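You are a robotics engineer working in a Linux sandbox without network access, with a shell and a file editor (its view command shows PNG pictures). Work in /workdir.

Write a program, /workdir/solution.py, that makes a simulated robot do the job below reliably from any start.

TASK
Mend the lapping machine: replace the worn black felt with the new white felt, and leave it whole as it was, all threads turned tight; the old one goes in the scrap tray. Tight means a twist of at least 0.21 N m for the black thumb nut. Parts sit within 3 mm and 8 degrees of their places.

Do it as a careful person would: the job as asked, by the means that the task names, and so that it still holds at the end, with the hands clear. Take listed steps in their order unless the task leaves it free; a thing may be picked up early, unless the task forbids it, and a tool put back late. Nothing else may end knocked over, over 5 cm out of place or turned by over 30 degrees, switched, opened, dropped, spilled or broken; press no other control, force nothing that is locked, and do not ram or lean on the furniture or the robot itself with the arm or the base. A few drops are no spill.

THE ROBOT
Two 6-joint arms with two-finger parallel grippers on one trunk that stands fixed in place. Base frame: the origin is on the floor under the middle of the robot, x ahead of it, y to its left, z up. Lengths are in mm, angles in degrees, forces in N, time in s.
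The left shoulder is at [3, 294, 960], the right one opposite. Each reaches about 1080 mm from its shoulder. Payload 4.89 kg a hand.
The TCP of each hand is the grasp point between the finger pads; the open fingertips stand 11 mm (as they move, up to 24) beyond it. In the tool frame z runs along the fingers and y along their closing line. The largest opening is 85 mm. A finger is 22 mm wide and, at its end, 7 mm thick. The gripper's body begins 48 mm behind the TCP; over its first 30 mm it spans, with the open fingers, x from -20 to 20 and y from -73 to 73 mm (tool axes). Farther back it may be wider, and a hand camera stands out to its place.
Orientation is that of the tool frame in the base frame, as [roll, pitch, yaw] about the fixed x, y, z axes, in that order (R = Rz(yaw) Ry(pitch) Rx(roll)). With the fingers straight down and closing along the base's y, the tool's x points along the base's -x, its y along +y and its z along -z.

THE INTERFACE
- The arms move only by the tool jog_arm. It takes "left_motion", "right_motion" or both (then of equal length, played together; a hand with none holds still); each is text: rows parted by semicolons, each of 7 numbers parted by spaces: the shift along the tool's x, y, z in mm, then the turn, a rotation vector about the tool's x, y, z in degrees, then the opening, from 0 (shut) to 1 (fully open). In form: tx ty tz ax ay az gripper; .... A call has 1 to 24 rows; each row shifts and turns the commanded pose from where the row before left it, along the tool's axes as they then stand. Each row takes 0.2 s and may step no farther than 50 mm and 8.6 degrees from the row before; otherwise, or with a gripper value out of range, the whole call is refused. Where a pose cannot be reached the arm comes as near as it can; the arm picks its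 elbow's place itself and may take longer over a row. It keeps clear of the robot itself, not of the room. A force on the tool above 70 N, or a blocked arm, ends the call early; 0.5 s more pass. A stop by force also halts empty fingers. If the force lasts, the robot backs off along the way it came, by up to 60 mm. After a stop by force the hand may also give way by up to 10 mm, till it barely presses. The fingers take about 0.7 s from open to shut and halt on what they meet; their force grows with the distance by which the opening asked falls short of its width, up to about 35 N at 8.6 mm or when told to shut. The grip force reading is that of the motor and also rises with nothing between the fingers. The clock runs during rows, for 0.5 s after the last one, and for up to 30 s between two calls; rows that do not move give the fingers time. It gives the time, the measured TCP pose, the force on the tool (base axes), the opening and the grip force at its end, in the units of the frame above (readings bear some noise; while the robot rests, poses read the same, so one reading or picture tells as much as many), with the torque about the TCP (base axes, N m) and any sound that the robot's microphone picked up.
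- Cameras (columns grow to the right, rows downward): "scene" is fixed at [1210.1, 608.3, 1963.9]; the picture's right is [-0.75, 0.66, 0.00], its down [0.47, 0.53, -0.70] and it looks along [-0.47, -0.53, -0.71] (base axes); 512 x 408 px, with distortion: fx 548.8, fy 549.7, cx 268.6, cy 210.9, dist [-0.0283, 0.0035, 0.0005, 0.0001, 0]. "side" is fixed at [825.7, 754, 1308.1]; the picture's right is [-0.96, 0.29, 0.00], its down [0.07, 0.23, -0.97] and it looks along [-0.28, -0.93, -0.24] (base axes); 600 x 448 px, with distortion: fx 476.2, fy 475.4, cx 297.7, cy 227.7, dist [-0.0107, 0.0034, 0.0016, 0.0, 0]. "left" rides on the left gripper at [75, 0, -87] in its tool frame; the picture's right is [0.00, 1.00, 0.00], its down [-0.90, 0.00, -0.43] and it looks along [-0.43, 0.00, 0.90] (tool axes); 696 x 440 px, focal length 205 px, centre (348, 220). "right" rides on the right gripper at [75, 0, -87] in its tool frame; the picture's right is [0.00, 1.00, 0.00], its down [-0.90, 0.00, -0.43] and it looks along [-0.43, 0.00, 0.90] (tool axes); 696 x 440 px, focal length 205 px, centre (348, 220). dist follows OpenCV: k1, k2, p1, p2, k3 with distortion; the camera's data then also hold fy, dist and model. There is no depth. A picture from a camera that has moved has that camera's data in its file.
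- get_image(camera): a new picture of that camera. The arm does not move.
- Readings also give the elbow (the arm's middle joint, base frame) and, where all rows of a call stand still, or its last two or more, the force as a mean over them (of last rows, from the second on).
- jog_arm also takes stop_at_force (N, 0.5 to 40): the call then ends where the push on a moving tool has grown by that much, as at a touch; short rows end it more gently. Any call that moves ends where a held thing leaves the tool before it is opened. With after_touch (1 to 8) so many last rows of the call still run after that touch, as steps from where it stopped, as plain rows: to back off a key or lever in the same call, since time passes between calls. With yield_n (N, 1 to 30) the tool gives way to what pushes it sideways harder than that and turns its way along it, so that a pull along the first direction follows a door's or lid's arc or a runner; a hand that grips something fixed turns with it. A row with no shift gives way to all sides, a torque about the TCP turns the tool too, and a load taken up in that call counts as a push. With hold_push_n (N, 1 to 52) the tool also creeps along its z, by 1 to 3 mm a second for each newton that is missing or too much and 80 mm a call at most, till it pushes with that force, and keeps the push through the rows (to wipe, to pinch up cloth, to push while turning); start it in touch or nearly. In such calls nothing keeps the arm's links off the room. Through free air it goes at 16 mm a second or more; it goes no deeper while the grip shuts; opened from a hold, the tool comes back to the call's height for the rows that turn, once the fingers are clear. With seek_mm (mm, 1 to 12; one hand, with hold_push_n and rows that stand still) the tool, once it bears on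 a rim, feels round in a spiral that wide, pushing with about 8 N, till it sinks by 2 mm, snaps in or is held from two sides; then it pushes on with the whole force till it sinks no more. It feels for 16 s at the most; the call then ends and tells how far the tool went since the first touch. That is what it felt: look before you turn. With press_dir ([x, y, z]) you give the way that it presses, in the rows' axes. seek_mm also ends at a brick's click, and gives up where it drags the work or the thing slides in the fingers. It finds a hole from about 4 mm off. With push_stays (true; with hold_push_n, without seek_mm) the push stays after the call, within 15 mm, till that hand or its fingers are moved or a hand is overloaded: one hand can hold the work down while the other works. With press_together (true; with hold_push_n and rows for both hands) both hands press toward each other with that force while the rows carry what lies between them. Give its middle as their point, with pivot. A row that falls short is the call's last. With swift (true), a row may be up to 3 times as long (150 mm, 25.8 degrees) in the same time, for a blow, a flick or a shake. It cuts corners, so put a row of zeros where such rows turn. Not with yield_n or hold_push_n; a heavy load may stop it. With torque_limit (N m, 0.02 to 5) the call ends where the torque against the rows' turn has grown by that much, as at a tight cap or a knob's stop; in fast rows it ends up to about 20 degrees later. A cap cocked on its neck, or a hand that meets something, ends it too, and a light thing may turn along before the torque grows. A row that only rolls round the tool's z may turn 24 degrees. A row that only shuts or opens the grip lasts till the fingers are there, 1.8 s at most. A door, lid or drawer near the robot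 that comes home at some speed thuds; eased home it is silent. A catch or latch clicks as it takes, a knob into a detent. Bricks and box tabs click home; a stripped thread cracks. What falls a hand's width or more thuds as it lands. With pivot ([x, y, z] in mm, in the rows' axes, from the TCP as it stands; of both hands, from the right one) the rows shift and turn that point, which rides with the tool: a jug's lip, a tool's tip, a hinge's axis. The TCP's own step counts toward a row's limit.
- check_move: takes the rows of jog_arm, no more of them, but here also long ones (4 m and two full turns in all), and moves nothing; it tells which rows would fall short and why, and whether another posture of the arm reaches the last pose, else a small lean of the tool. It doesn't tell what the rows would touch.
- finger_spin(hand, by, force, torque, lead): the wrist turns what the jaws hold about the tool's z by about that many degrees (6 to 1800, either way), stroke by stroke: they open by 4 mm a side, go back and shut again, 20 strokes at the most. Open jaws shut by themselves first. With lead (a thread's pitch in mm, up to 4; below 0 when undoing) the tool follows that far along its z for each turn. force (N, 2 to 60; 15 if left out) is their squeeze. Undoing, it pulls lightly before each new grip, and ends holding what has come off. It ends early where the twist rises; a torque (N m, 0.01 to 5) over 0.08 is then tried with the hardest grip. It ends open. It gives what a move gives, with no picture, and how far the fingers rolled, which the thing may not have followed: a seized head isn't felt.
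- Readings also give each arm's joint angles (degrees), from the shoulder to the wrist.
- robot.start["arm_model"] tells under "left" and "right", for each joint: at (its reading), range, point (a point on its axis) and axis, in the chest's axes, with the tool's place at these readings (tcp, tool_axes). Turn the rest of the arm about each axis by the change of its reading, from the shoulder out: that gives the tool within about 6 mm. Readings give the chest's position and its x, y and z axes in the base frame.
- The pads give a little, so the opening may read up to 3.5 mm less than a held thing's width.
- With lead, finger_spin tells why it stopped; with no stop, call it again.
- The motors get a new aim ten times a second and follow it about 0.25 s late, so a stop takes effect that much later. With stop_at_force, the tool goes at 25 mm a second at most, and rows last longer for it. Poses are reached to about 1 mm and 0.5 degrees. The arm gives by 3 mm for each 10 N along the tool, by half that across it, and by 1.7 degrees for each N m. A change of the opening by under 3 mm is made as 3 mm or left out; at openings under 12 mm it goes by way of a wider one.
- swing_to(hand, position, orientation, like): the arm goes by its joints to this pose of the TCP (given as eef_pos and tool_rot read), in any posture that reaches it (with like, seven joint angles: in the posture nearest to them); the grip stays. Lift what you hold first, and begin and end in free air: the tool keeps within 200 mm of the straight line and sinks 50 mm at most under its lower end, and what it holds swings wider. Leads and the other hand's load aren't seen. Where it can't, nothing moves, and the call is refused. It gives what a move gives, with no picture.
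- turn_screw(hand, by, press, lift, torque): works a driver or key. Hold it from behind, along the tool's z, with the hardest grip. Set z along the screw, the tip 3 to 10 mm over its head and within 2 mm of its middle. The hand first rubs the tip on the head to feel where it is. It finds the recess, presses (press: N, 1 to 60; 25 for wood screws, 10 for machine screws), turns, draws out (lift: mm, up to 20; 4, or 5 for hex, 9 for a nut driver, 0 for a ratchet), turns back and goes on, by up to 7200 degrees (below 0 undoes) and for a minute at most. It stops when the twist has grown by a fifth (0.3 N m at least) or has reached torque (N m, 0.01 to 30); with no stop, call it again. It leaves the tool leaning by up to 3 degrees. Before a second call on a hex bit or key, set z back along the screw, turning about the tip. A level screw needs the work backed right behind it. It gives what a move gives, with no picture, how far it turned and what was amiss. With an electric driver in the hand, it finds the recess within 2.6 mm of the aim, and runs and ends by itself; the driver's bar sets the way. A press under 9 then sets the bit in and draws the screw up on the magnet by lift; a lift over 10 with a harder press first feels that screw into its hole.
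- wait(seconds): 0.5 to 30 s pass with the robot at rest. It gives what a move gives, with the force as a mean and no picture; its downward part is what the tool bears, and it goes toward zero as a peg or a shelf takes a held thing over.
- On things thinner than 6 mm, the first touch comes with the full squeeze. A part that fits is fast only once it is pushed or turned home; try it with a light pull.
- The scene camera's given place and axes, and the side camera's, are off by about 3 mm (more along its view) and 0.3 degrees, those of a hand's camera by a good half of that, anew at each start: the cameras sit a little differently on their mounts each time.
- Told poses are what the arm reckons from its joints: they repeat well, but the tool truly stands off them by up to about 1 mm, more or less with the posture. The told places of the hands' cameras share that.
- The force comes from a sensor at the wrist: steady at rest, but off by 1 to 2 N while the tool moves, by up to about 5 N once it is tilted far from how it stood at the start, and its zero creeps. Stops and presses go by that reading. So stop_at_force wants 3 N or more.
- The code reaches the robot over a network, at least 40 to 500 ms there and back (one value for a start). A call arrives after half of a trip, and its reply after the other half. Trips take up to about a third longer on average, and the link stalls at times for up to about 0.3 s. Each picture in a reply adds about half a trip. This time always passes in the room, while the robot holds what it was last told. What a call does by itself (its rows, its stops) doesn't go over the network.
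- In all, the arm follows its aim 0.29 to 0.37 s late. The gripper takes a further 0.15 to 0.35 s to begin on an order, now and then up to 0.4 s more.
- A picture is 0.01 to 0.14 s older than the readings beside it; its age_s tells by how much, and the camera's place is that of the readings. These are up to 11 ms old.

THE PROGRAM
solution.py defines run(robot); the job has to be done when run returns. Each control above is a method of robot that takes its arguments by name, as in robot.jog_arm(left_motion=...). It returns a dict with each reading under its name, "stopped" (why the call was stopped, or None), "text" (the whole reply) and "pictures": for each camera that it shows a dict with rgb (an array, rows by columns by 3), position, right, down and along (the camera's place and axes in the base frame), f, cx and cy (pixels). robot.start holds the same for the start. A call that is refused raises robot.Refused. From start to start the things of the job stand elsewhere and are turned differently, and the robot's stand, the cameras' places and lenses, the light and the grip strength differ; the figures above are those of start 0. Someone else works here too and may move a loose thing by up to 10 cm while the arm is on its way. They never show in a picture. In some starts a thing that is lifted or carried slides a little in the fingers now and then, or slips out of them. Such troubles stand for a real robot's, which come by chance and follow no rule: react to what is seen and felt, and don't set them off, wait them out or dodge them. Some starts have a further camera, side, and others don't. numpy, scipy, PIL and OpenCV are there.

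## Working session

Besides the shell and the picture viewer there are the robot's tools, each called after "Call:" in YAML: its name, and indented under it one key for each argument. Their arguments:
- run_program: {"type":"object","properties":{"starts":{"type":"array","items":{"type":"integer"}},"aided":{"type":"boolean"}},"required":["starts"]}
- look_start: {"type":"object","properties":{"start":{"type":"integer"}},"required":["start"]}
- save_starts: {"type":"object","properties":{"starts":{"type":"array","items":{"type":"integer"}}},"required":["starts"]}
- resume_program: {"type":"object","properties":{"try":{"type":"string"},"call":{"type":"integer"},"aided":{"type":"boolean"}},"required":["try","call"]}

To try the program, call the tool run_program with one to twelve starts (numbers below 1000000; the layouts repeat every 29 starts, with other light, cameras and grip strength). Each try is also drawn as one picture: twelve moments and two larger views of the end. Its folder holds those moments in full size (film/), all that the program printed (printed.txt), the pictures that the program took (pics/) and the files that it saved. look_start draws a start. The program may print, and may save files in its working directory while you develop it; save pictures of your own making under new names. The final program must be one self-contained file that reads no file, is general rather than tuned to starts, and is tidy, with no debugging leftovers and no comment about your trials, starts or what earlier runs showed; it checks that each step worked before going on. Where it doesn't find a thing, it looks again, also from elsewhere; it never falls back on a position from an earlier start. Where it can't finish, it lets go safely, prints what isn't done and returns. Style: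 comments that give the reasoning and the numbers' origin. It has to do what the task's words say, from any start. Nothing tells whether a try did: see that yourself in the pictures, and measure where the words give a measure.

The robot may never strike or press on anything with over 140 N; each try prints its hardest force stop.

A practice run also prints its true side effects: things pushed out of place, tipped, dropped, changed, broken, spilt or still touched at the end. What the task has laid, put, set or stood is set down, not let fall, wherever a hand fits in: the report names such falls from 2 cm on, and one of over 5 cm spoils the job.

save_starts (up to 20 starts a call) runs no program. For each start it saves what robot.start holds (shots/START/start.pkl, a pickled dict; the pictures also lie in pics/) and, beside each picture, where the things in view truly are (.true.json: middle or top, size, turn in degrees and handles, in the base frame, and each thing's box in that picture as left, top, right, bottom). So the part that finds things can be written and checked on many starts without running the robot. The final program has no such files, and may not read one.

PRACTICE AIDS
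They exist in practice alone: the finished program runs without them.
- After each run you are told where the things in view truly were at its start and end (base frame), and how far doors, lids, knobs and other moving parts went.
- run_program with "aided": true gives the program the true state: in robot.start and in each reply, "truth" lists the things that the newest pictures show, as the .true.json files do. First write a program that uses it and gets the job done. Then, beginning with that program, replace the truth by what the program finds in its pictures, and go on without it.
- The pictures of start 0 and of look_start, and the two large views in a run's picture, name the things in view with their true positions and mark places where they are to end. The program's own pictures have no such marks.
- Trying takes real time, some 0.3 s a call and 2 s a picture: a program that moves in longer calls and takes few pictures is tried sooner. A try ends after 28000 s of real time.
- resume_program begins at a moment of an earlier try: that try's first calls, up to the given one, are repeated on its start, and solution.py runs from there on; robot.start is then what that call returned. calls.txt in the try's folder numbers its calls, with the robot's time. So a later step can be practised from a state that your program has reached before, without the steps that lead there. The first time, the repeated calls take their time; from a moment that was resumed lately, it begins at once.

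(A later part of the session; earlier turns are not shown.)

```bash
cd /workdir && cat src/e_job.py
```

```text
# --------------------------------------------------------------------------------- the job

STACK = (CAP, NUT, FLANGE, MOP, SPACER)  # from the top down
# The tilts at which each part may be held. The felt sits so deep on the spindle that an upright
# palm would meet the tip; the thin flange, the nut and the cap want upright fingers.
TILTS = {CAP: (0,), NUT: (0,), FLANGE: (0,), MOP: (0, 15, 30), SPACER: (0, 15, 30),
         OLD_FELT: (30, 35, 40), NEW_FELT: (30, 35, 40)}
OVER_TIP = SPINDLE_TOP + 18  # a carried part's underside; it may hang lower if it has slid
LOOKOUT_HEIGHT = SPINDLE_TOP + 50

PITCH = 1.25  # of the M8 thread
THREAD_START = NUT.seat + 6 * PITCH  # the nut's underside when it lies loose on the thread
STROKE = 320.0  # what the wrist can turn in one go
LEAD = PITCH * STROKE / 360
TIGHT = 0.31  # half as much again as the 0.21 asked for, which covers the sensor's error


def best_of(finds):
    return max(finds, key=lambda find: find[-1])


class Job:
    def __init__(self, robot):
        self.robot = robot
        self.hand = Hand(robot, "right")
        self.bench = None
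        self.mounted = {*STACK, OLD_FELT}  # the parts on the spindle
        self.spots = {}  # the hand's poses for parking the parts of the stack
        self.machine_views = []
        self.nut_height = NUT.seat  # of its underside, while it is on the spindle

    # ---- getting about

    def travel(self, goal):
        hand = self.hand
        for pose in self.bench.route(hand.pose, goal, hand.gap, hand.load):
            hand.move(pose)

    def lookouts(self):
        """Poses from which the hand camera overlooks the bench, those beside the machine first."""
        offset = self.bench.spindle - SHOULDER[:2]
        bearing, distance = np.degrees(np.arctan2(offset[1], offset[0])), min(np.linalg.norm(offset), 790)
        for aside, nearer, turn in ((12, 0, 0), (25, 0, 0), (0, 0, -120), (0, 0, 120), (-4, 80, 0), (38, 0, 0), (20, 130, 0)):
            point = at(SHOULDER + (distance - nearer) * direction(bearing + aside), LOOKOUT_HEIGHT)
            yield np.r_[point, heading(point) + turn, 0]

    def spindle_pose(self, offset, tilt, underside, turn=0.0):
        """The pose that puts a thing with this offset in the tool frame on the spindle's axis."""
        place = at(self.bench.spindle, underside)
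        return holding_pose(place, offset, heading(place) + turn, tilt)

    def back_off(self):
        """Rise straight up, out from between the things or off the spindle."""
        hand = self.hand
        beside = np.linalg.norm(hand.pose[:2] - self.bench.spindle)
        height = OVER_TIP + 26 if beside < 25 else TABLE + HOVER + 26
        if hand.pose[2] < height:
            hand.feel(raised(hand.pose, height - hand.pose[2]), 5, 12)

    # ---- finding things

    def find_machine(self):
        """Find the machine from afar, then go over it to measure it and the hand camera's mount."""
        def views():
            yield [View(picture) for picture in self.robot.start["pictures"].values()]
            for y in (-250, 0, 200):
                self.hand.move(np.array([560, y, 1280, 0, 0]))
                yield [self.hand.look(), View(self.robot.get_image(camera="scene")["pictures"]["scene"])]

        for group in views():
            place, score = best_of(find_round(view, PLATE, PLATE.seat) for view in group)
            if score > SURE:
                self.bench = Bench(place)
                self.move_machine(place[:2])
                self.travel(self.spindle_pose(np.zeros(3), 0, LOOKOUT_HEIGHT))
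                place, score = find_round(self.hand.look(), PLATE, PLATE.seat, place, 130)
                if score > SURE and self.measure_machine(place[:2]):
                    return
        raise Trouble("the machine was not found")

    def measure_machine(self, guess):
        hand, views = self.hand, []
        self.move_machine(guess)
        hand.move(self.spindle_pose(np.zeros(3), 0, CAP.seat + CAP.height + 27))
        for turn in (120, -240, 120):
            hand.roll(turn)
            hand.jog([hand.pose])  # a picture is a little older than its readings
            views.append(hand.look())
        mount, spindle, misfit = calibrate(views, guess)
        if misfit > 2.5:
            return False
        hand.mount, self.machine_views = mount, views
        for view in views:
            view.remount(mount)
        self.move_machine(spindle)
        self.bench.housing_yaw = housing_yaw(views, spindle)
        return True

    def move_machine(self, spindle):
        self.bench.spindle = np.array(spindle)
        self.bench.places.update({part: self.bench.on_spindle(part) for part in self.mounted})

    def check_machine(self, view):
        """Notice it if the machine has been shifted."""
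        seen, score = find_round(view, PLATE, PLATE.seat, self.bench.spindle, 130)
        if score > 0.4 and np.linalg.norm(seen[:2] - self.bench.spindle) > 5:
            self.move_machine(seen[:2])
            self.bench.housing_yaw = housing_yaw([view], seen[:2])
            return False
        return True

    def search(self, view, part):
        """Best place and score of a loose part on the table, in the tray or on the machine."""
        bench = self.bench
        free = np.linalg.norm(MAP_XY - view.eye[:2], axis=-1) < 380  # farther off, too much looks alike
        for other, place in bench.places.items():
            if other is not part and other not in self.mounted:
                free &= np.linalg.norm(MAP_XY - place[:2], axis=-1) > other.radius + 0.5 * part.radius
        on_housing = square_distance(MAP_XY, bench.spindle, bench.housing_yaw) < HOUSING_SIDE / 2
        off_spindle = np.linalg.norm(MAP_XY - bench.spindle, axis=-1) > part.radius + 8
        in_tray = np.zeros(MAP_SHAPE, bool)
        if bench.tray is not None:
            in_tray = square_distance(MAP_XY, bench.tray, bench.tray_yaw) < TRAY_SIDE / 2
        levels = ((TABLE, ~on_housing & ~in_tray), (TRAY_FLOOR, in_tray), (PLATE.seat + PLATE.height, on_housing & off_spindle))
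        finds = [find_round(view, part, z, where=free & where) for z, where in levels]
        if part is NEW_FELT and OLD_FELT in self.mounted:
            return best_of(finds)
        # It may also have dropped down the spindle.
        return best_of(finds + [find_round(view, part, THREAD_START if part is NUT else part.seat, bench.spindle, 1.5)])

    def survey(self, lost=None):
        """Look the bench over: find the tray and the loose parts, and map the bare table."""
        bench, views = self.bench, []
        loose = [part for part in bench.places if part not in self.mounted and part is not lost]
        finds, tray = {part: (None, 0.0) for part in loose + [lost] * bool(lost)}, (None, 0.0, 0.0)
        for pose in self.lookouts():
            self.travel(pose)
            view = self.hand.look()
            views.append(view)
            self.check_machine(view)
            tray = best_of([tray, find_tray(view)])
            if tray[-1] > 0.6:
                bench.tray, bench.tray_yaw = tray[:2]
            for part in finds:
                # A part that is seen where it was needs no search.
                find = find_round(view, part, bench.places[part][2], bench.places[part], 6) if part in loose else (None, 0)
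                finds[part] = best_of([finds[part], find if find[-1] > SURE else self.search(view, part)])
            if len(views) >= 2 and tray[-1] > 0.6 and all(score > 0.4 for _, score in finds.values()):
                break
        bench.places.update({part: place for part, (place, score) in finds.items() if score > SURE})
        if bench.tray is None:
            raise Trouble("the scrap tray was not found")
        if lost and finds[lost][-1] <= SURE:
            raise Trouble(f"the {lost.name} was not found")
        if lost and bench.places[lost][2] > PLATE.seat + 10:
            self.mounted.add(lost)
        bench.map_table(views + self.machine_views)
        self.spots = {}

    def plan_parking(self, first):
        """Choose places for a part and all that follow it off the spindle, none in another's way."""
        bench, hand = self.bench, self.hand
        known, keep_free = dict(bench.places), []
        if NEW_FELT not in self.mounted and first is not NEW_FELT:
            grip = self.table_grip(NEW_FELT, skip=self.mounted)
            keep_free += zip(*balls(grip, NEW_FELT.diameter + 2 * JAW_PLAY)) if grip is not None else []
        following = [part for part in STACK if part in self.mounted and OLD_FELT in self.mounted]
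        # An upright hand reaches less far, so the parts that need it choose first.
        for part in sorted({first, *following}, key=lambda part: (len(TILTS[part]), -part.diameter)):
            held = hand.load and hand.load.part is part
            tilts, offset = ((hand.load.tilt,), hand.load.offset) if held else (TILTS[part], None)
            pose = bench.parking(part, tilts, offset, keep_free)
            if pose is not None:
                self.spots[part] = pose
                bench.places[part] = pose[:3] + (offset if held else grip_offset(part, pose[4])) @ tool_axes(pose)
                keep_free += zip(*balls(pose, part.diameter + 2 * JAW_PLAY))
        bench.places = known
        if first not in self.spots:
            raise Trouble(f"there is no room on the table for the {first.name}")

    def table_grip(self, part, tilts=None, skip=()):
        """The best pose for taking a loose part, or None."""
        place = self.bench.places[part][None]
        grips = [(*self.bench.grips(part, place, grip_offset(part, tilt), tilt, skip), tilt) for tilt in tilts or TILTS[part]]
        poses, room, _, _ = max(grips, key=lambda grip: grip[2][0] - 0.2 * abs(grip[3]))
        return poses[0] if room[0] > 0 else None

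    # ---- taking parts

    def pick(self, part):
        """Take a loose part."""
        hand, bench = self.hand, self.bench
        hand.opening = part.diameter + 2 * JAW_PLAY
        for _ in range(4):
            pose = self.table_grip(part)
            if pose is None:
                raise Trouble(f"the {part.name} lies where the hand cannot get at it")
            self.travel(raised(pose, HOVER))
            expected = bench.places[part]
            seen, score = find_round(hand.look(), part, expected[2], expected, 12)
            if score < 0.25:
                raise Trouble(f"the {part.name} is not where it was")
            bench.places[part] = seen
            if np.linalg.norm(seen - expected) < 5:
                break
        offset = grip_offset(part, pose[4])
        pose = holding_pose(seen, offset, *pose[3:])
        self.reach_down(part, pose)
        hand.shut_on(part, offset, pose[4])
        del bench.places[part]
        hand.move(raised(pose, HOVER))

    def reach_down(self, part, pose):
        if self.hand.feel(pose, 5, 5) > 1:
            raise Trouble(f"the fingers met something above the {part.name}")

    def go_over_spindle(self, offset, tilt):
        for _ in range(3):
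            self.travel(self.spindle_pose(offset, tilt, OVER_TIP))
            if self.check_machine(self.hand.look()):
                return
        raise Trouble("the machine does not stay in its place")

    def take_off(self, part):
        """Take the topmost part off the spindle."""
        hand = self.hand
        if part in STACK and part not in self.spots:
            self.plan_parking(part)
        tilt = self.spots[part][4] if part in STACK else TILTS[part][0]
        hand.opening, offset = part.diameter + 2 * JAW_PLAY, grip_offset(part, tilt)
        self.go_over_spindle(offset, tilt)
        self.reach_down(part, self.spindle_pose(offset, tilt, self.nut_height if part is NUT else part.seat))
        if part is NUT:
            self.centre_on_nut()
            self.unscrew()
        else:
            hand.shut_on(part, offset, tilt)
        # Up to the tip, a part that slips only drops back to where it was.
        for underside in (SPINDLE_TOP - 3, OVER_TIP):
            if hand.feel(self.spindle_pose(offset, tilt, underside, hand.pose[3] - heading(self.bench.spindle)), 5, 14) > 1:
                hand.open(part.diameter + 2 * JAW_PLAY)
                raise Trouble(f"the {part.name} sticks on the spindle")
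            self.mounted.discard(part)
            self.bench.places.pop(part, None)
        if part is NUT:
            hand.roll(-STROKE / 2)

    # ---- the nut

    def grip_nut(self, turn):
        """Take a new grip on the nut, with the wrist turned by so much from the middle of its range."""
        hand, offset = self.hand, grip_offset(NUT, 0)
        if hand.load:
            hand.open(NUT.diameter + 2 * JAW_PLAY)
        pose = self.spindle_pose(offset, 0, self.nut_height, turn)
        hand.roll(pose[3] - hand.pose[3])
        hand.move(pose)
        free = hand.read("ft_force")
        hand.shut_on(NUT, offset, 0)
        return hand.read("ft_force") - free

    def centre_on_nut(self):
        """Feel where the spindle is: jaws that shut off centre are pushed sideways."""
        for turn in (30, -60, -150):
            push = self.grip_nut(turn)
            line = self.hand.axes[1, :2]
            # The arm gives by 0.15 mm for each newton across the tool.
            off = (self.hand.read("eef_pos")[:2] - self.bench.spindle + 0.15 * push[:2]) @ line
            self.move_machine(self.bench.spindle + 0.7 * off * line)

    def nut_is_free(self):
        """Try the nut with a light pull: 2 mm against the thread come to about 5 N."""
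        hand, pose = self.hand, self.hand.pose
        before = hand.read("ft_force")[2]
        hand.jog([raised(pose, 2), raised(pose, 2)])
        free = before - hand.read("ft_force")[2] < 2.5 and hand.read("eef_pos")[2] > pose[2] + 0.8
        hand.jog([pose])
        return free

    def unscrew(self):
        for _ in range(14):
            self.grip_nut(-STROKE / 2)
            if not self.hand.roll(STROKE, LEAD):
                raise Trouble("the nut would not turn")
            self.nut_height = min(self.nut_height + LEAD, THREAD_START)
            if self.nut_height + LEAD > THREAD_START and self.nut_is_free():
                self.nut_height = THREAD_START
                return
        raise Trouble("the nut does not come off")

    def screw_down(self):
        hand = self.hand
        for stroke in range(12):
            self.grip_nut(STROKE / 2)
            # The first stroke presses a little, so that the thread catches.
            if not hand.roll(-STROKE, -LEAD - (1.0 if stroke == 0 else 0.0), torque_limit=0.1):
                break
            self.nut_height = max(self.nut_height - LEAD, NUT.seat)
        else:
            raise Trouble("the nut turns without coming home")
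        self.nut_height = NUT.seat
        self.grip_nut(60)
        slack = hand.read("moment")[2]
        for _ in range(50):
            hand.roll(-3.0)
            if hand.read("moment")[2] - slack > TIGHT:
                return
        raise Trouble("the nut does not get tight")

    # ---- leaving parts

    def set_down(self, part, pose):
        """Lower the held part until it bears, let go, draw back and look whether it lies there."""
        hand, bench = self.hand, self.bench
        hand.move(raised(pose, 20))
        # A part that has slid in the fingers touches some millimetres sooner.
        above = hand.feel(raised(pose, -4), 2, 4, expected=5.5) - 4
        if not -3 < above < 11:
            raise Trouble(f"the {part.name} did not come to rest where it should")
        place = bench.places[part] = pose[:3] + hand.load.offset @ tool_axes(pose)
        hand.open(part.diameter + 2 * JAW_PLAY)
        hand.move(raised(pose, HOVER))
        seen, score = find_round(hand.look(), part, place[2], place, 12)
        if score < 0.2:
            raise Trouble(f"the {part.name} is not where it was laid")
        bench.places[part] = seen

    def park(self, part):
        if part not in self.spots:
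            self.plan_parking(part)
        pose = self.spots.pop(part)
        self.travel(raised(pose, HOVER))
        self.set_down(part, pose)

    def scrap(self, part):
        hand, bench = self.hand, self.bench
        for _ in range(4):
            places = at(bench.tray, TRAY_FLOOR) + lattice(span(12, 4), span(12, 4), [0])
            poses, room, merit = bench.grips(part, places, hand.load.offset, hand.load.tilt)
            pose = poses[(merit - 0.3 * square_distance(places[:, :2], bench.tray, bench.tray_yaw)).argmax()]
            if room.max() < 0:
                raise Trouble("the scrap tray stands where the hand cannot get into it")
            self.travel(raised(pose, HOVER))
            find_tray(hand.look())
            break
        self.set_down(part, pose)

    def fit(self, part):
        """Put the held part on the spindle and bring it home."""
        hand = self.hand
        _, offset, tilt = hand.load
        self.go_over_spindle(offset, tilt)

        def down_to(underside, step, force, expected=0.0):
            return hand.feel(self.spindle_pose(offset, tilt, underside), step, force, expected)

        on_tip = down_to(SPINDLE_TOP - 4, 3, 4) > 0
        if on_tip or part is CAP:
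            hand.seek(20 if part is CAP else 8, 5)
        seat = THREAD_START if part is NUT else part.seat
        if part is CAP:
            home = "snap" in hand.reply["text"]
        else:
            if hand.load_place[2] > seat + 16:
                down_to(seat + 12, 5, 7)
            down_to(seat - 4, 2, 5, 5.5)
            home = -2.5 < hand.load_place[2] - seat < 10
        if not home:
            # Perhaps it sits askew in the fingers: laid down, it can be gripped afresh.
            self.back_off()
            self.park(part)
            raise Trouble(f"the {part.name} did not go onto the spindle")
        self.mounted.add(part)
        self.bench.places[part] = self.bench.on_spindle(part)
        if part is NUT:
            self.screw_down()
        hand.open(part.diameter + 2 * JAW_PLAY)
        hand.move(raised(hand.pose, OVER_TIP - seat))
        hand.look()

    # ---- the whole

    def bring(self, part, put):
        """Take the part from wherever it is and put it; after a mishap, look round and try again."""
        for attempt in range(5):
            try:
                if attempt:
                    self.back_off()
                    self.survey(None if self.hand.load or part in self.mounted else part)
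                if not self.hand.load:
                    self.take_off(part) if part in self.mounted else self.pick(part)
                return put(part)
            except Trouble as trouble:
                print(f"{trouble}; looking again")
                last = trouble
        raise last

    def work(self):
        Hand(self.robot, "left").move(np.array([400, 480, 1280, 0, 0]))
        self.find_machine()
        self.survey(NEW_FELT)
        for part in STACK:
            self.bring(part, self.park)
        self.bring(OLD_FELT, self.scrap)
        for part in (NEW_FELT, *STACK[::-1]):
            self.bring(part, self.fit)


def run(robot):
    Job(robot).work()
```

```bash
cd /workdir && cat src/z_dev.py dv.py exp_cap.py mont.py; ls; ls runs
```

```text
# ======================= development wrapper
import pickle as _pickle, traceback as _tb, time as _time, functools as _ft
np.set_printoptions(precision=1, suppress=True, linewidth=220)
_LOG = None
_N = [0]
_TRUTH = {}
def _log(*a):
    print(*a, file=_LOG, flush=True)
def _short(v):
    if isinstance(v, Part): return v.name.split()[-1] if v not in (NEW_FELT, OLD_FELT) else v.name.split()[0]
    if isinstance(v, np.ndarray): return np.array2string(v, precision=2) if v.size < 9 else 'arr'
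    if isinstance(v, (float, np.floating)): return '%.2f' % v
    if isinstance(v, (tuple, list)): return '(' + ' '.join(_short(x) for x in v) + ')' if len(v) < 7 else 'list'
    if isinstance(v, (int, str, bool, np.bool_, type(None))): return str(v)
    if callable(v): return getattr(v, '__name__', '.')
    return '.'
class _Robot:
    def __init__(s, robot):
        s._r = robot; s.start = robot.start; s.Refused = robot.Refused; s.job = None; s.looks = []
        s._truth(robot.start)
    def _truth(s, r):
        for t in r.get('truth') or []:
            if 'centre' not in t: continue
            c = t['centre']; old = _TRUTH.get(t['name'])
            if old is None or np.linalg.norm(np.subtract(c, old[0])) > 1.5 or abs(t.get('tilt', 0) - old[1]) > 2:
                _log('      TRUE', t['name'], c, 'yaw', t.get('yaw'), 'tilt', t.get('tilt'))
                _TRUTH[t['name']] = (c, t.get('tilt', 0))
    def __getattr__(s, name):
        def call(**k):
            r = getattr(s._r, name)(**k); _N[0] += 1
            if name == 'get_image':
                _log('   #%d look' % _N[0], k['camera']); s._truth(r)
                if s.job is not None and s.job.bench is not None:
                    h = s.job.hand; b = s.job.bench
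                    s.looks.append(dict(n=_N[0], pose=h.pose.copy(), pos=h.read('eef_pos'), rot=h.read('tool_rot'), mount=h.mount.copy(), load=h.load and (h.load[0].name, h.load[1]), opening=h.opening,
                        spindle=b.spindle.copy(), places={p.name: v.copy() for p, v in b.places.items()}, truth=r.get('truth'), who=[f.name for f in _tb.extract_stack()[-6:-2]]))
                    _pickle.dump(s.looks, open('looks.pkl', 'wb'))
                return r
            o = {a: b for a, b in k.items() if 'motion' not in a and a != 'press_dir'}
            rows = (k.get('right_motion') or k.get('left_motion') or '').count(';') + 1
            heard = [l for l in r['text'].split('\n') if l.startswith('heard') or 'reach' in l or 'since the first' in l]
            _log('   #%d t%.0f r%d' % (_N[0], r['time_s'], rows), o or '', r['right_eef_pos'], 'j6 %.0f' % r['right_joint angles'][6], 'F', r['right_ft_force'], 'Mz', r['right_moment'][2], 'w', r['right_width'],
                 (str(r['stopped'])[24:70] if r['stopped'] else ''), ' | '.join(h[:150] for h in heard))
            return r
        return call
def _trace(f, name, before=True):
    @_ft.wraps(f)
    def g(*a, **k):
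        if before: _log('>', name, *[_short(x) for x in a[1:]])
        t = _time.process_time()
        try: r = f(*a, **k)
        except Trouble as e:
            _log('!!', name, e); raise
        if r is not None: _log('  =', name, *([] if before else [_short(x) for x in a[1:]]), '->', _short(r), '(%.1fs)' % (_time.process_time() - t))
        return r
    return g
_run = run
def run(robot):
    global _LOG, find_round, find_tray, calibrate
    _LOG = open('log.txt', 'w'); R = _Robot(robot)
    find_round = _trace(find_round, 'find_round', False); find_tray = _trace(find_tray, 'find_tray', False); calibrate = _trace(calibrate, 'calibrate', False)
    for n in ('route', 'parking'): setattr(Bench, n, _trace(getattr(Bench, n), n, False))
    for n, f in list(vars(Job).items()):
        if callable(f) and n not in ('__init__', 'lookouts', 'spindle_pose', 'travel', 'reach_down', 'grip_nut'): setattr(Job, n, _trace(f, n))
    init = Job.__init__
    def init2(self, *a): init(self, *a); R.job = self
    Job.__init__ = init2
    try: _run(R)
    except Exception as e:
        _log(_tb.format_exc()); print('FAILED', repr(e)[:200])
    j = R.job
    if j is not None and j.bench is not None:
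        b = j.bench
        _pickle.dump(dict(spindle=b.spindle, yaw=b.housing_yaw, tray=b.tray, tray_yaw=b.tray_yaw, to_edge=None if b.to_edge is None else b.to_edge.astype(np.float16), spots={p.name: v for p, v in j.spots.items()}, mount=j.hand.mount), open('bench.pkl', 'wb'))
    print('calls', _N[0])
from sol import *; from vis0 import load; import pickle,glob,time,os
from mont import mont
np.set_printoptions(precision=1,suppress=True,linewidth=220)
PARTS={p.name:p for p in (CAP,NUT,FLANGE,MOP,SPACER,OLD_FELT,NEW_FELT)}
def looks(run):
    L=pickle.load(open(f'runs/{run}/looks.pkl','rb')); fs=[f for f in sorted(glob.glob(f'runs/{run}/pics/*.png'),key=lambda f:int(os.path.basename(f).split('_')[0])) if '/000_' not in f]
    fs=fs[len(fs)-len(L):] if len(fs)>len(L) else fs
    for l,f in zip(L,fs):
        l['file']=f; l['T']={t['name']:t for t in l['truth'] or []}
    return L[:len(fs)]
def view(l): return View(load(l['file']),l['mount'])
def pic(run,n): return [l for l in looks(run) if l['n']==n][0]
def draw(l,part,place,axis=UP,w=110,k=2.5,extra=()):
    v=view(l); c=v.project(place+part.height/2*axis).astype(int); im=cv2.copyMakeBorder(v.picture['rgb'][...,::-1],w,w,w,w,cv2.BORDER_CONSTANT)
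    c=np.clip(c,0,[695,439]); im=cv2.resize(im[c[1]:c[1]+2*w,c[0]:c[0]+2*w],None,fx=k,fy=k,interpolation=cv2.INTER_CUBIC)
    for pl,col in [(place,(0,255,0))]+[(e,(255,0,255)) for e in extra]:
        r,h,a,_=edges(part).T
        for p in v.project(rings(v,pl[None],axis,r,h,a)[0][0]): cv2.circle(im,tuple(((p-c+w+.5)*k-.5).round().astype(int)),1,col,-1)
    return im

def _work(self):
    Hand(self.robot, "left").move(np.array([400, 480, 1280, 0, 0]))
    self.find_machine()
    self.survey(NEW_FELT)
    for k in range(4):
        self.bring(CAP, self.park)
        self.bring(CAP, self.fit)
Job.work = _work
import cv2,numpy as np,sys
def mont(files,out,cols,scale=1.0):
    ims=[cv2.imread(f) if isinstance(f,str) else f for f in files]
    h=max(i.shape[0] for i in ims); w=max(i.shape[1] for i in ims)
    rows=(len(ims)+cols-1)//cols
    M=np.zeros((rows*h,cols*w,3),np.uint8)
    for k,i in enumerate(ims): M[k//cols*h:k//cols*h+i.shape[0],k%cols*w:k%cols*w+i.shape[1]]=i
    if scale!=1: M=cv2.resize(M,None,fx=scale,fy=scale,interpolation=cv2.INTER_AREA if scale<1 else cv2.INTER_CUBIC)
    cv2.imwrite(out,M)
if __name__=='__main__':
    mont(sys.argv[4:],sys.argv[1],int(sys.argv[2]),float(sys.argv[3]))
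build.sh
dump.py
dv.py
exp_cap.py
lib0.py
mont.py
pics
runs
shots
sol.py
solution.py
src
start0
t1.py
t2.py
t3.py
t4.py
t5.py
t6.py
t7.py
t8.py
v
vis0.py
003_start8
004_start8
005_start8
006_start8
007_start8
008_start8
009_start8
010_start8
011_start8
012_start0
012_start10
012_start14
012_start16
012_start23
012_start3
012_start7
012_start9
013_start0
013_start10
013_start16
013_start8
014_start1
014_start2
014_start4
014_start5
014_start6
014_start8
015_start11
015_start12
015_start13
015_start15
015_start17
015_start37
015_start66
015_start8
```

View /workdir/start0/pics/000_scene.png

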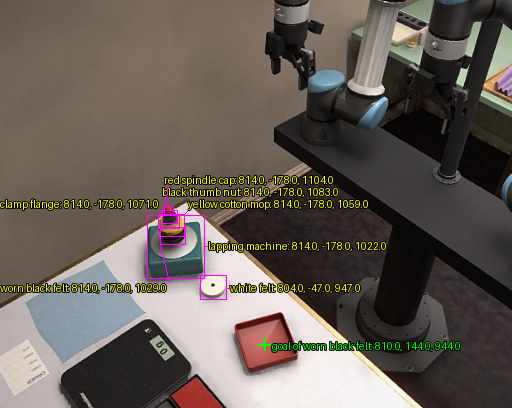

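```bash
cd /workdir && ls runs/014_start1 runs/014_start1/film | head -40; ls runs/014_start1/pics | head -80 | tr '\n' ' '; for s in 8 12 15; do echo == $s; grep -n -v "^   #" runs/015_start$s/log.txt | cut -c1-170 | sed -n 20,70p; done | head -120
```

```text
runs/014_start1:
bench.pkl
calls.txt
film
film.png
log.txt
looks.pkl
pics
printed.txt
solution.py

runs/014_start1/film:
00_0s.png
01_26s.png
02_62s.png
03_88s.png
04_113s.png
05_163s.png
06_207s.png
07_294s.png
08_368s.png
09_465s.png
10_637s.png
11_703s.png
000_left.json 000_left.png 000_right.json 000_right.png 000_scene.json 000_scene.png 000_side.json 000_side.png 004_right.json 004_right.png 009_right.json 009_right.png 013_right.json 013_right.png 016_right.json 016_right.png 019_right.json 019_right.png 022_right.json 022_right.png 027_right.json 027_right.png 042_right.json 042_right.png 047_right.json 047_right.png 125_right.json 125_right.png 129_right.json 129_right.png 142_right.json 142_right.png 147_right.json 147_right.png 159_right.json 159_right.png 164_right.json 164_right.png 178_right.json 178_right.png 182_right.json 182_right.png 190_right.json 190_right.png 196_right.json 196_right.png 198_right.json 198_right.png 206_right.json 206_right.png 214_right.json 214_right.png 218_right.json 218_right.png 226_right.json 226_right.png 233_right.json 233_right.png 238_right.json 238_right.png 245_right.json 245_right.png 253_right.json 253_right.png 257_right.json 257_right.png 265_right.json 265_right.png 271_right.json 271_right.png 275_right.json 275_right.png 283_right.json 283_right.png 346_right.json 346_right.png 351_right.json 351_right.png 354_right.json 354_right.png == 8
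23:      TRUE scrap tray [692.0, 172.0, 952.0] yaw -71.0 tilt 0
24:      TRUE order card [1075.0, -100.0, 941.0] yaw None tilt None
25:      TRUE ink pad [885.0, 213.0, 948.0] yaw -90.0 tilt 0
26:  = find_round plate 1002.00 [ 741.9 -133.9 1002. ] 130 -> ([ 739.3 -128.9 1002. ] 0.59) (0.1s)
27:> measure_machine [ 739.3 -128.9]
28:> move_machine [ 739.3 -128.9]
39:  = find_round plate 1002.00 [ 739.3 -128.9] 25 -> ([ 737.5 -129.5 1002. ] 0.56) (0.0s)
40:  = find_round plate 1002.00 [ 737.5 -129.5 1002. ] 6 -> ([ 737.5 -129.5 1002. ] 0.56) (0.0s)
41:  = find_round mop 1052.00 [ 737.5 -129.5 1002. ] 6 -> ([ 737.3 -128.7 1052. ] 0.39) (0.0s)
42:  = find_round cap 1096.00 [ 737.5 -129.5 1002. ] 6 -> ([ 737.7 -129.3 1096. ] 0.56) (0.0s)
43:  = find_round plate 1002.00 [ 739.3 -128.9] 25 -> ([ 738.8 -130.2 1002. ] 0.57) (0.0s)
44:  = find_round plate 1002.00 [ 738.8 -130.2 1002. ] 6 -> ([ 738.8 -130.2 1002. ] 0.57) (0.0s)
45:  = find_round mop 1052.00 [ 738.8 -130.2 1002. ] 6 -> ([ 738.5 -130.2 1052. ] 0.41) (0.0s)
46:  = find_round cap 1096.00 [ 738.8 -130.2 1002. ] 6 -> ([ 738.6 -129.8 1096. ] 0.59) (0.0s)
47:  = find_round plate 1002.00 [ 739.3 -128.9] 25 -> ([ 739.  -128.8 1002. ] 0.59) (0.0s)
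48:  = find_round plate 1002.00 [ 739.  -128.8 1002. ] 6 -> ([ 739.  -128.8 1002. ] 0.59) (0.0s)
49:  = find_round mop 1052.00 [ 739.  -128.8 1002. ] 6 -> ([ 738.9 -129.  1052. ] 0.46) (0.0s)
50:  = find_round cap 1096.00 [ 739.  -128.8 1002. ] 6 -> ([ 738.9 -128.9 1096. ] 0.70) (0.0s)
51:  = calibrate [ 739.3 -128.9] -> ([-0.2  -0.31 -0.13 -0.08  0.07  0.02] [ 738.37 -129.4 ] 0.63) (0.3s)
52:> move_machine [ 738.37 -129.4 ]
53:  = measure_machine -> True (0.6s)
54:> survey white
55:  = route [ 739.05 -128.85 1140.15   12.73   -0.05] [ 663.13    5.3  1154.     24.73    0.  ] 85.00 None -> ([ 726.51 -107.5  1152.8    16.18    0.  ] [ 664.59   -1.53
60:      TRUE tan leather gift tag [825.0, 315.0, 941.0] yaw -90.0 tilt 0
61:      TRUE pink leather gift tag [877.0, 315.0, 941.0] yaw -90.0 tilt 0
62:> check_machine .
63:  = find_round plate 1002.00 [ 738.37 -129.4 ] 130 -> ([ 738.87 -129.2  1002.  ] 0.53) (0.1s)
64:  = check_machine -> True (0.1s)
65:  = find_tray -> ([692. 174.] 20.00 0.82) (1.8s)
66:> search . white
67:  = find_round white 940.00 -> ([675.4  -0.2 940. ] 0.62) (1.0s)
68:  = find_round white 944.00 -> ([762.5 141.2 944. ] 0.00) (0.0s)
69:  = find_round white 1004.00 -> ([ 680.4  -79.5 1004. ] 0.17) (0.1s)
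70:  = search -> ([675.4  -0.2 940. ] 0.62) (1.2s)
71:  = route [ 663.02    5.1  1154.05   24.71    0.  ] [ 552.    130.07 1154.     37.73    0.  ] 85.00 None -> ([ 552.    130.07 1154.     37.73    0.  ]) (0.0s)
74:> check_machine .
75:  = find_round plate 1002.00 [ 738.37 -129.4 ] 130 -> ([ 738.17 -129.1  1002.  ] 0.46) (0.1s)
76:  = check_machine -> True (0.1s)
77:  = find_tray -> ([692. 172.] 20.00 0.92) (1.6s)
78:> search . white
79:  = find_round white 940.00 -> ([674.8  -0.1 940. ] 0.64) (0.7s)
80:  = find_round white 944.00 -> ([633.9 207.4 944. ] 0.18) (0.0s)
81:  = find_round white 1004.00 -> ([ 769.   -85.4 1004. ] 0.14) (0.0s)
82:  = search -> ([674.8  -0.1 940. ] 0.64) (0.8s)
83:> bring cap park
84:> take_off cap
85:> plan_parking cap
86:> table_grip white
87:  = table_grip -> [670.41   1.08 964.04 -15.04  30.  ] (0.0s)
88:  = parking flange (0) None list -> [ 630.   -110.    964.3    16.62    0.  ] (0.6s)
89:  = parking nut (0) None list -> [ 640.   -190.    965.19    9.23    0.  ] (0.6s)
== 12
23:      TRUE bench scale [920.0, 165.0, 949.0] yaw -90.0 tilt 0
24:  = find_round plate 1002.00 [ 632.3  -57.3 1002. ] 130 -> ([ 630.6  -56.7 1002. ] 0.55) (0.1s)
25:> measure_machine [630.6 -56.7]
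26:> move_machine [630.6 -56.7]
37:  = find_round plate 1002.00 [630.6 -56.7] 25 -> ([ 629.7  -58.  1002. ] 0.51) (0.0s)
38:  = find_round plate 1002.00 [ 629.7  -58.  1002. ] 6 -> ([ 629.7  -58.  1002. ] 0.51) (0.0s)
39:  = find_round mop 1052.00 [ 629.7  -58.  1002. ] 6 -> ([ 629.   -57.3 1052. ] 0.38) (0.0s)
40:  = find_round cap 1096.00 [ 629.7  -58.  1002. ] 6 -> ([ 629.7  -57.6 1096. ] 0.37) (0.0s)
41:  = find_round plate 1002.00 [630.6 -56.7] 25 -> ([ 631.1  -58.1 1002. ] 0.55) (0.0s)
42:  = find_round plate 1002.00 [ 631.1  -58.1 1002. ] 6 -> ([ 631.1  -58.1 1002. ] 0.55) (0.0s)
43:  = find_round mop 1052.00 [ 631.1  -58.1 1002. ] 6 -> ([ 630.6  -57.9 1052. ] 0.42) (0.0s)
44:  = find_round cap 1096.00 [ 631.1  -58.1 1002. ] 6 -> ([ 630.4  -58.  1096. ] 0.59) (0.0s)
45:  = find_round plate 1002.00 [630.6 -56.7] 25 -> ([ 630.8  -57.2 1002. ] 0.56) (0.0s)
46:  = find_round plate 1002.00 [ 630.8  -57.2 1002. ] 6 -> ([ 630.8  -57.2 1002. ] 0.56) (0.0s)
47:  = find_round mop 1052.00 [ 630.8  -57.2 1002. ] 6 -> ([ 630.9  -57.4 1052. ] 0.43) (0.0s)
48:  = find_round cap 1096.00 [ 630.8  -57.2 1002. ] 6 -> ([ 630.6  -57.4 1096. ] 0.66) (0.0s)
49:  = calibrate [630.6 -56.7] -> ([ 0.07 -0.31 -0.05 -0.03  0.12  0.05] [630.3 -57.7] 0.83) (0.2s)
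50:> move_machine [630.3 -57.7]
51:  = measure_machine -> True (0.4s)
52:> survey white
53:  = route [ 630.55  -56.85 1140.     20.98   -0.1 ] [ 542.51   52.96 1154.     32.99    0.  ] 85.00 None -> ([ 605.35  -22.69 1149.23   16.23    0.33] [ 568.65   17.64
58:> check_machine .
59:  = find_round plate 1002.00 [630.3 -57.7] 130 -> ([ 630.8  -57.4 1002. ] 0.47) (0.1s)
60:  = check_machine -> True (0.1s)
61:  = find_tray -> ([646. 264.] 5.00 0.70) (1.9s)
62:> search . white
63:  = find_round white 940.00 -> ([583.4  69.6 940. ] 0.59) (0.6s)
64:  = find_round white 944.00 -> ([596.7 203.5 944. ] 0.19) (0.0s)
65:  = find_round white 1004.00 -> ([ 548.1  -28.9 1004. ] 0.18) (0.1s)
66:  = search -> ([583.4  69.6 940. ] 0.59) (0.8s)
67:  = route [ 542.65   52.98 1153.85   32.94   -0.05] [ 423.75  149.38 1154.     45.99    0.  ] 85.00 None -> ([ 423.75  149.38 1154.     45.99    0.  ]) (0.0s)
70:> check_machine .
71:  = find_round plate 1002.00 [630.3 -57.7] 130 -> ([ 631.   -56.8 1002. ] 0.39) (0.1s)
72:  = check_machine -> True (0.1s)
73:  = find_tray -> ([646. 264.] 5.00 0.86) (1.8s)
74:> search . white
75:  = find_round white 940.00 -> ([584.6  70.  940. ] 0.54) (0.4s)
76:  = find_round white 944.00 -> ([594.5 310.1 944. ] 0.13) (0.0s)
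77:  = find_round white 1004.00 -> ([ 648.4   -4.2 1004. ] 0.16) (0.0s)
78:  = search -> ([584.6  70.  940. ] 0.54) (0.5s)
79:> bring cap park
80:> take_off cap
81:> plan_parking cap
82:> table_grip white
83:  = table_grip -> [578.85  69.65 964.04  -0.69  30.  ] (0.0s)
84:  = parking flange (0) None list -> [700.    50.   964.3   26.58   0.  ] (0.3s)
85:  = parking nut (0) None list -> [760.     0.   965.19  21.52   0.  ] (0.5s)
86:  = parking cap (0) None list -> [770.  -60.  966.6  17.2   0. ] (0.6s)
87:  = parking mop (0 15 30) None list -> [650.   120.   961.1   32.82   0.  ] (1.1s)
88:  = parking spacer (0 15 30) None list -> [750.    70.   966.58  26.27   0.  ] (1.2s)
89:> go_over_spindle [ 0.   0.  26.6] 0.00
== 15
23:      TRUE bench scale [1070.0, 65.0, 949.0] yaw -90.0 tilt 0
24:  = find_round plate 1002.00 [ 782.9 -177.2 1002. ] 130 -> ([ 780.6 -178.1 1002. ] 0.58) (0.1s)
25:> measure_machine [ 780.6 -178.1]
26:> move_machine [ 780.6 -178.1]
37:  = find_round plate 1002.00 [ 780.6 -178.1] 25 -> ([ 786.3 -178.7 1002. ] 0.52) (0.0s)
38:  = find_round plate 1002.00 [ 786.3 -178.7 1002. ] 6 -> ([ 786.3 -178.7 1002. ] 0.52) (0.0s)
39:  = find_round mop 1052.00 [ 786.3 -178.7 1002. ] 6 -> ([ 785.7 -178.  1052. ] 0.43) (0.0s)
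40:  = find_round cap 1096.00 [ 786.3 -178.7 1002. ] 6 -> ([ 786.1 -178.1 1096. ] 0.61) (0.0s)
41:  = find_round plate 1002.00 [ 780.6 -178.1] 25 -> ([ 783.6 -173.6 1002. ] 0.54) (0.0s)
42:  = find_round plate 1002.00 [ 783.6 -173.6 1002. ] 6 -> ([ 783.6 -173.6 1002. ] 0.54) (0.0s)
43:  = find_round mop 1052.00 [ 783.6 -173.6 1002. ] 6 -> ([ 783.3 -174.1 1052. ] 0.42) (0.0s)
44:  = find_round cap 1096.00 [ 783.6 -173.6 1002. ] 6 -> ([ 783.1 -173.6 1096. ] 0.61) (0.0s)
45:  = find_round plate 1002.00 [ 780.6 -178.1] 25 -> ([ 780.8 -178.3 1002. ] 0.58) (0.0s)
46:  = find_round plate 1002.00 [ 780.8 -178.3 1002. ] 6 -> ([ 780.8 -178.3 1002. ] 0.58) (0.0s)
47:  = find_round mop 1052.00 [ 780.8 -178.3 1002. ] 6 -> ([ 780.6 -178.3 1052. ] 0.44) (0.0s)
```

```bash
cd /workdir && for r in runs/014_start*; do echo == $r; awk '/^> scrap/{f=1} /^> bring white/{f=0} f' $r/log.txt | grep -E "find_tray|find_round|TRUE worn|TRUE scrap" | cut -c1-150; done; for s in 8 37 66 11 12 13 15 17; do echo == $s; grep -E "TRUE red spindle cap" runs/015_start$s/log.txt | awk '{print $5,$6,$7,$11}' | tr '\n' ' '; echo; done
```

```text
== runs/014_start1
      TRUE worn black felt [658.0, 132.0, 993.0] yaw -75.0 tilt 1
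  = find_tray -> ([656. 132.] 10.00 0.69) (1.6s)
      TRUE worn black felt [658.0, 132.0, 951.0] yaw -75.0 tilt 0
  = find_round worn 944.00 [658. 132. 944.] 12 -> ([659.2 132.5 944. ] 0.46) (0.0s)
== runs/014_start2
      TRUE worn black felt [725.0, 196.0, 992.0] yaw -153.0 tilt 1
  = find_tray -> ([728. 198.] 10.00 0.62) (1.3s)
      TRUE worn black felt [726.0, 196.0, 951.0] yaw -153.0 tilt 0
  = find_round worn 944.00 [726. 196. 944.] 12 -> ([727. 196. 944.] 0.29) (0.0s)
== runs/014_start4
      TRUE worn black felt [748.0, 147.0, 993.0] yaw -42.0 tilt 0
  = find_tray -> ([746. 146.] 15.00 0.68) (1.6s)
      TRUE worn black felt [748.0, 147.0, 951.0] yaw -42.0 tilt 0
  = find_round worn 944.00 [748. 148. 944.] 12 -> ([746.9 147.8 944. ] 0.46) (0.0s)
== runs/014_start5
      TRUE worn black felt [808.0, 140.0, 991.0] yaw -105.0 tilt 1
  = find_tray -> ([806. 138.] 65.00 0.68) (0.9s)
      TRUE worn black felt [807.0, 140.0, 951.0] yaw -105.0 tilt 0
  = find_round worn 944.00 [808. 140. 944.] 12 -> ([807.3 139.2 944. ] 0.42) (0.0s)
== runs/014_start6
      TRUE worn black felt [747.0, 158.0, 992.0] yaw -26.0 tilt 1
  = find_tray -> ([750. 156.] 5.00 0.69) (1.6s)
      TRUE worn black felt [747.0, 157.0, 951.0] yaw -27.0 tilt 0
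  = find_round worn 944.00 [748. 158. 944.] 12 -> ([747.3 156.  944. ] 0.43) (0.0s)
== runs/014_start8
== 8
[739.0, -130.0, 1104.0] 0 [740.0, 10.0, 948.0] 0 [737.0, -130.0, 1131.0] 0 [739.0, -130.0, 1104.0] 0 [740.0, 10.0, 948.0] 0 [738.0, -129.0, 1130.0] 0 [739.0, -130.0, 1104.0] 0 [740.0, 10.0, 948.0] 0 [738.0, -130.0, 1130.0] 0 [739.0, -130.0, 1104.0] 0 [740.0, 9.0, 948.0] 0 [738.0, -129.0, 1131.0] 0 [739.0, -130.0, 1104.0] 0 
== 37
[739.0, -131.0, 1104.0] 0 [740.0, 9.0, 948.0] 0 [739.0, -131.0, 1131.0] 0 [739.0, -131.0, 1104.0] 0 [741.0, 9.0, 948.0] 0 [739.0, -132.0, 1133.0] 0 [739.0, -131.0, 1104.0] 0 [739.0, 9.0, 948.0] 0 [740.0, -131.0, 1131.0] 0 [739.0, -131.0, 1104.0] 0 [739.0, 9.0, 948.0] 0 [739.0, -131.0, 1132.0] 0 [739.0, -131.0, 1104.0] 0 
== 66
[739.0, -131.0, 1104.0] 0 [740.0, 10.0, 948.0] 0 [738.0, -130.0, 1130.0] 0 [739.0, -131.0, 1104.0] 0 [740.0, 10.0, 948.0] 0 [738.0, -130.0, 1131.0] 0 [739.0, -131.0, 1104.0] 0 [740.0, 10.0, 948.0] 0 [738.0, -130.0, 1131.0] 0 [739.0, -131.0, 1104.0] 0 [740.0, 10.0, 948.0] 0 [738.0, -130.0, 1131.0] 0 [739.0, -131.0, 1104.0] 0 
== 11
[652.0, -186.0, 1104.0] 0 [571.0, -111.0, 948.0] 0 [652.0, -184.0, 1131.0] 0 [652.0, -186.0, 1104.0] 0 [569.0, -110.0, 948.0] 0 [651.0, -185.0, 1131.0] 0 [652.0, -186.0, 1104.0] 0 [570.0, -111.0, 948.0] 0 [652.0, -185.0, 1131.0] 0 [652.0, -186.0, 1104.0] 0 [569.0, -111.0, 948.0] 0 [651.0, -184.0, 1130.0] 0 [652.0, -186.0, 1104.0] 0 
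== 12
[631.0, -57.0, 1104.0] 0 [771.0, -60.0, 948.0] 0 [631.0, -59.0, 1132.0] 0 [631.0, -57.0, 1104.0] 0 [771.0, -61.0, 948.0] 0 [630.0, -59.0, 1131.0] 0 [631.0, -57.0, 1104.0] 0 [770.0, -60.0, 948.0] 0 [631.0, -58.0, 1131.0] 0 [631.0, -57.0, 1104.0] 0 [771.0, -60.0, 948.0] 0 [630.0, -58.0, 1130.0] 0 [631.0, -57.0, 1104.0] 0 
== 13
[710.0, -209.0, 1104.0] 0 [820.0, -149.0, 948.0] 0 [710.0, -209.0, 1130.0] 0 [710.0, -209.0, 1104.0] 0 [820.0, -150.0, 948.0] 0 [710.0, -209.0, 1131.0] 0 [710.0, -209.0, 1104.0] 0 [820.0, -149.0, 948.0] 0 [708.0, -209.0, 1131.0] 0 [710.0, -209.0, 1104.0] 0 [821.0, -150.0, 948.0] 0 [710.0, -209.0, 1131.0] 0 [710.0, -209.0, 1104.0] 0 
== 15
[784.0, -176.0, 1104.0] 0 [700.0, -91.0, 948.0] 0 [783.0, -177.0, 1131.0] 0 [784.0, -176.0, 1104.0] 0 [701.0, -90.0, 948.0] 0 [782.0, -177.0, 1130.0] 0 [784.0, -176.0, 1104.0] 0 [700.0, -90.0, 948.0] 0 [782.0, -177.0, 1130.0] 0 [784.0, -176.0, 1104.0] 0 [700.0, -91.0, 948.0] 0 [782.0, -177.0, 1131.0] 0 [784.0, -176.0, 1104.0] 0 
== 17
[789.0, -139.0, 1104.0] 0 [760.0, -10.0, 948.0] 0 [789.0, -139.0, 1132.0] 0 [789.0, -139.0, 1104.0] 0 [760.0, -10.0, 948.0] 0 [788.0, -140.0, 1131.0] 0 [789.0, -139.0, 1104.0] 0 [760.0, -10.0, 948.0] 0 [789.0, -139.0, 1130.0] 0 [789.0, -139.0, 1104.0] 0 [760.0, -10.0, 948.0] 0 [789.0, -139.0, 1130.0] 0 [789.0, -139.0, 1104.0] 0 
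```

```bash
cd /workdir && awk '/^> bring cap park/{n++} n==2' runs/015_start8/log.txt | grep -v "= route" | cut -c1-190 | head -70
```

```text
> bring cap park
> take_off cap
> plan_parking cap
> table_grip white
  = table_grip -> [670.41   1.08 964.04 -15.04  30.  ] (0.0s)
  = parking flange (0) None list -> [ 630.   -110.    964.3    16.62    0.  ] (0.6s)
  = parking nut (0) None list -> [ 640.   -190.    965.19    9.23    0.  ] (0.5s)
  = parking cap (0) None list -> [740.    10.   966.6   22.72   0.  ] (0.3s)
  = parking mop (0 15 30) None list -> [600.   -30.   961.1   24.23   0.  ] (0.6s)
  = parking spacer (0 15 30) None list -> [ 590.   -140.    966.58   14.93    0.  ] (0.6s)
> go_over_spindle [ 0.   0.  26.6] 0.00
   #50 t97 r1  [738.6, -129.4, 1148.7] j6 0 F [-0.2, 0.0, 0.3] Mz -0.01 w 30.0  
   #51 look right
> check_machine .
  = find_round plate 1002.00 [ 738.37 -129.4 ] 130 -> ([ 738.67 -129.5  1002.  ] 0.59) (0.1s)
  = check_machine -> True (0.1s)
   #52 t100 r6 {'stop_at_force': 5} [738.2, -129.6, 1122.8] j6 0 F [-0.1, 0.3, 0.6] Mz 0.02 w 30.0  
   #53 t101 r1  [738.8, -130.4, 1122.9] j6 0 F [0.2, -2.5, 1.1] Mz -0.01 w 15.6  
   #54 t103 r2 {'stop_at_force': 14} [738.9, -130.3, 1123.0] j6 0 F [-0.5, -3.5, -8.1] Mz 0.0 w 15.6  
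   #55 t104 r5 {'stop_at_force': 14} [738.8, -129.5, 1148.8] j6 0 F [0.0, 0.3, -0.5] Mz 0.0 w 15.6  heard: pop
> park cap
   #56 t107 r3  [740.6, -103.7, 1155.4] j6 1 F [-0.5, -0.3, 0.1] Mz 0.01 w 15.6  
   #57 t108 r4  [746.4, -45.7, 1089.8] j6 -8 F [-0.4, -0.2, 0.6] Mz 0.01 w 15.6  
   #58 t110 r4  [740.2, 10.1, 1008.8] j6 0 F [0.0, -0.2, 0.5] Mz 0.01 w 15.6  
> set_down cap [740.    10.   966.6   22.72   0.  ]
   #59 t111 r2  [740.2, 9.7, 986.7] j6 0 F [0.0, 0.0, 0.7] Mz 0.01 w 15.6  
   #60 t114 r13 {'stop_at_force': 4} [739.2, 10.2, 969.5] j6 0 F [-0.5, -0.2, 1.5] Mz 0.01 w 15.6  hand): the force on the tool changed by as mu 
   #61 t116 r4 {'stop_at_force': 4} [739.2, 10.2, 969.5] j6 0 F [-0.1, -0.1, 1.3] Mz 0.01 w 15.6 hand): the force on the tool changed by as muc 
   #62 t117 r1  [739.3, 10.1, 969.5] j6 0 F [-0.1, 0.0, 0.6] Mz 0.01 w 30.0  
   #63 t118 r3  [739.7, 9.9, 1008.3] j6 -0 F [-0.1, 0.4, -0.2] Mz -0.01 w 30.0  
   #64 look right
      TRUE red spindle cap [740.0, 10.0, 948.0] yaw -80.0 tilt 0
  = find_round cap 940.00 [740.  10. 940.] 12 -> ([739.6  11.5 940. ] 0.61) (0.0s)
> bring cap fit
> pick cap
> table_grip cap
  = table_grip -> [739.6   11.5  966.6   22.83   0.  ] (0.0s)
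   #65 t120 r1  [739.5, 11.2, 1008.5] j6 0 F [-0.2, 0.4, 0.3] Mz 0.0 w 30.0  
   #66 look right
  = find_round cap 940.00 [739.6  11.5 940. ] 12 -> ([739.5  11.5 940. ] 0.61) (0.0s)
   #67 t123 r9 {'stop_at_force': 5} [739.7, 11.2, 966.5] j6 0 F [0.0, 0.0, 0.7] Mz 0.01 w 30.0  
   #68 t124 r1  [739.7, 11.2, 966.5] j6 0 F [-0.1, 0.1, 0.7] Mz 0.01 w 15.6  
   #69 t126 r3  [739.7, 11.2, 1008.3] j6 0 F [0.0, 0.2, -0.1] Mz 0.0 w 15.6  
> fit cap
> go_over_spindle [ 0.   0.  26.6] 0.00
   #70 t128 r4  [743.9, -16.8, 1075.7] j6 2 F [-0.4, 0.3, -0.1] Mz -0.01 w 15.6  
   #71 t130 r5  [752.4, -105.9, 1154.2] j6 -7 F [-0.4, 0.7, -0.2] Mz 0.0 w 15.6  
   #72 t132 r3  [738.5, -129.3, 1148.3] j6 -0 F [-0.2, 0.3, 0.1] Mz 0.01 w 15.6  
   #73 look right
      TRUE red spindle cap [738.0, -129.0, 1130.0] yaw -89.0 tilt 0
> check_machine .
  = find_round plate 1002.00 [ 738.37 -129.4 ] 130 -> ([ 738.77 -129.3  1002.  ] 0.59) (0.1s)
  = check_machine -> True (0.1s)
   #74 t135 r8 {'stop_at_force': 4} [738.6, -129.4, 1129.6] j6 -0 F [0.9, -0.1, 1.3] Mz 0.01 w 15.6 hand): the force on the tool changed by as muc 
   #75 t136 r2 {'stop_at_force': 4} [739.0, -129.8, 1126.3] j6 -0 F [0.6, -0.6, 0.5] Mz 0.01 w 15.6  
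   #76 t145 r2 {'hold_push_n': 20, 'seek_mm': 5} [739.9, -130.2, 1122.2] j6 -0 F [0.8, -0.3, 1.6] Mz -0.01 w 15.6 hand): it sank and bears again, or is held fro the right tool went since the
   #77 t146 r1  [739.9, -130.3, 1122.2] j6 -0 F [-0.3, 0.1, 0.8] Mz 0.0 w 30.0  
   #78 t148 r3  [740.0, -130.1, 1147.9] j6 -0 F [-0.3, 0.0, -0.2] Mz -0.01 w 30.0  
   #79 look right
      TRUE red spindle cap [739.0, -130.0, 1104.0] yaw -89.0 tilt 0
```

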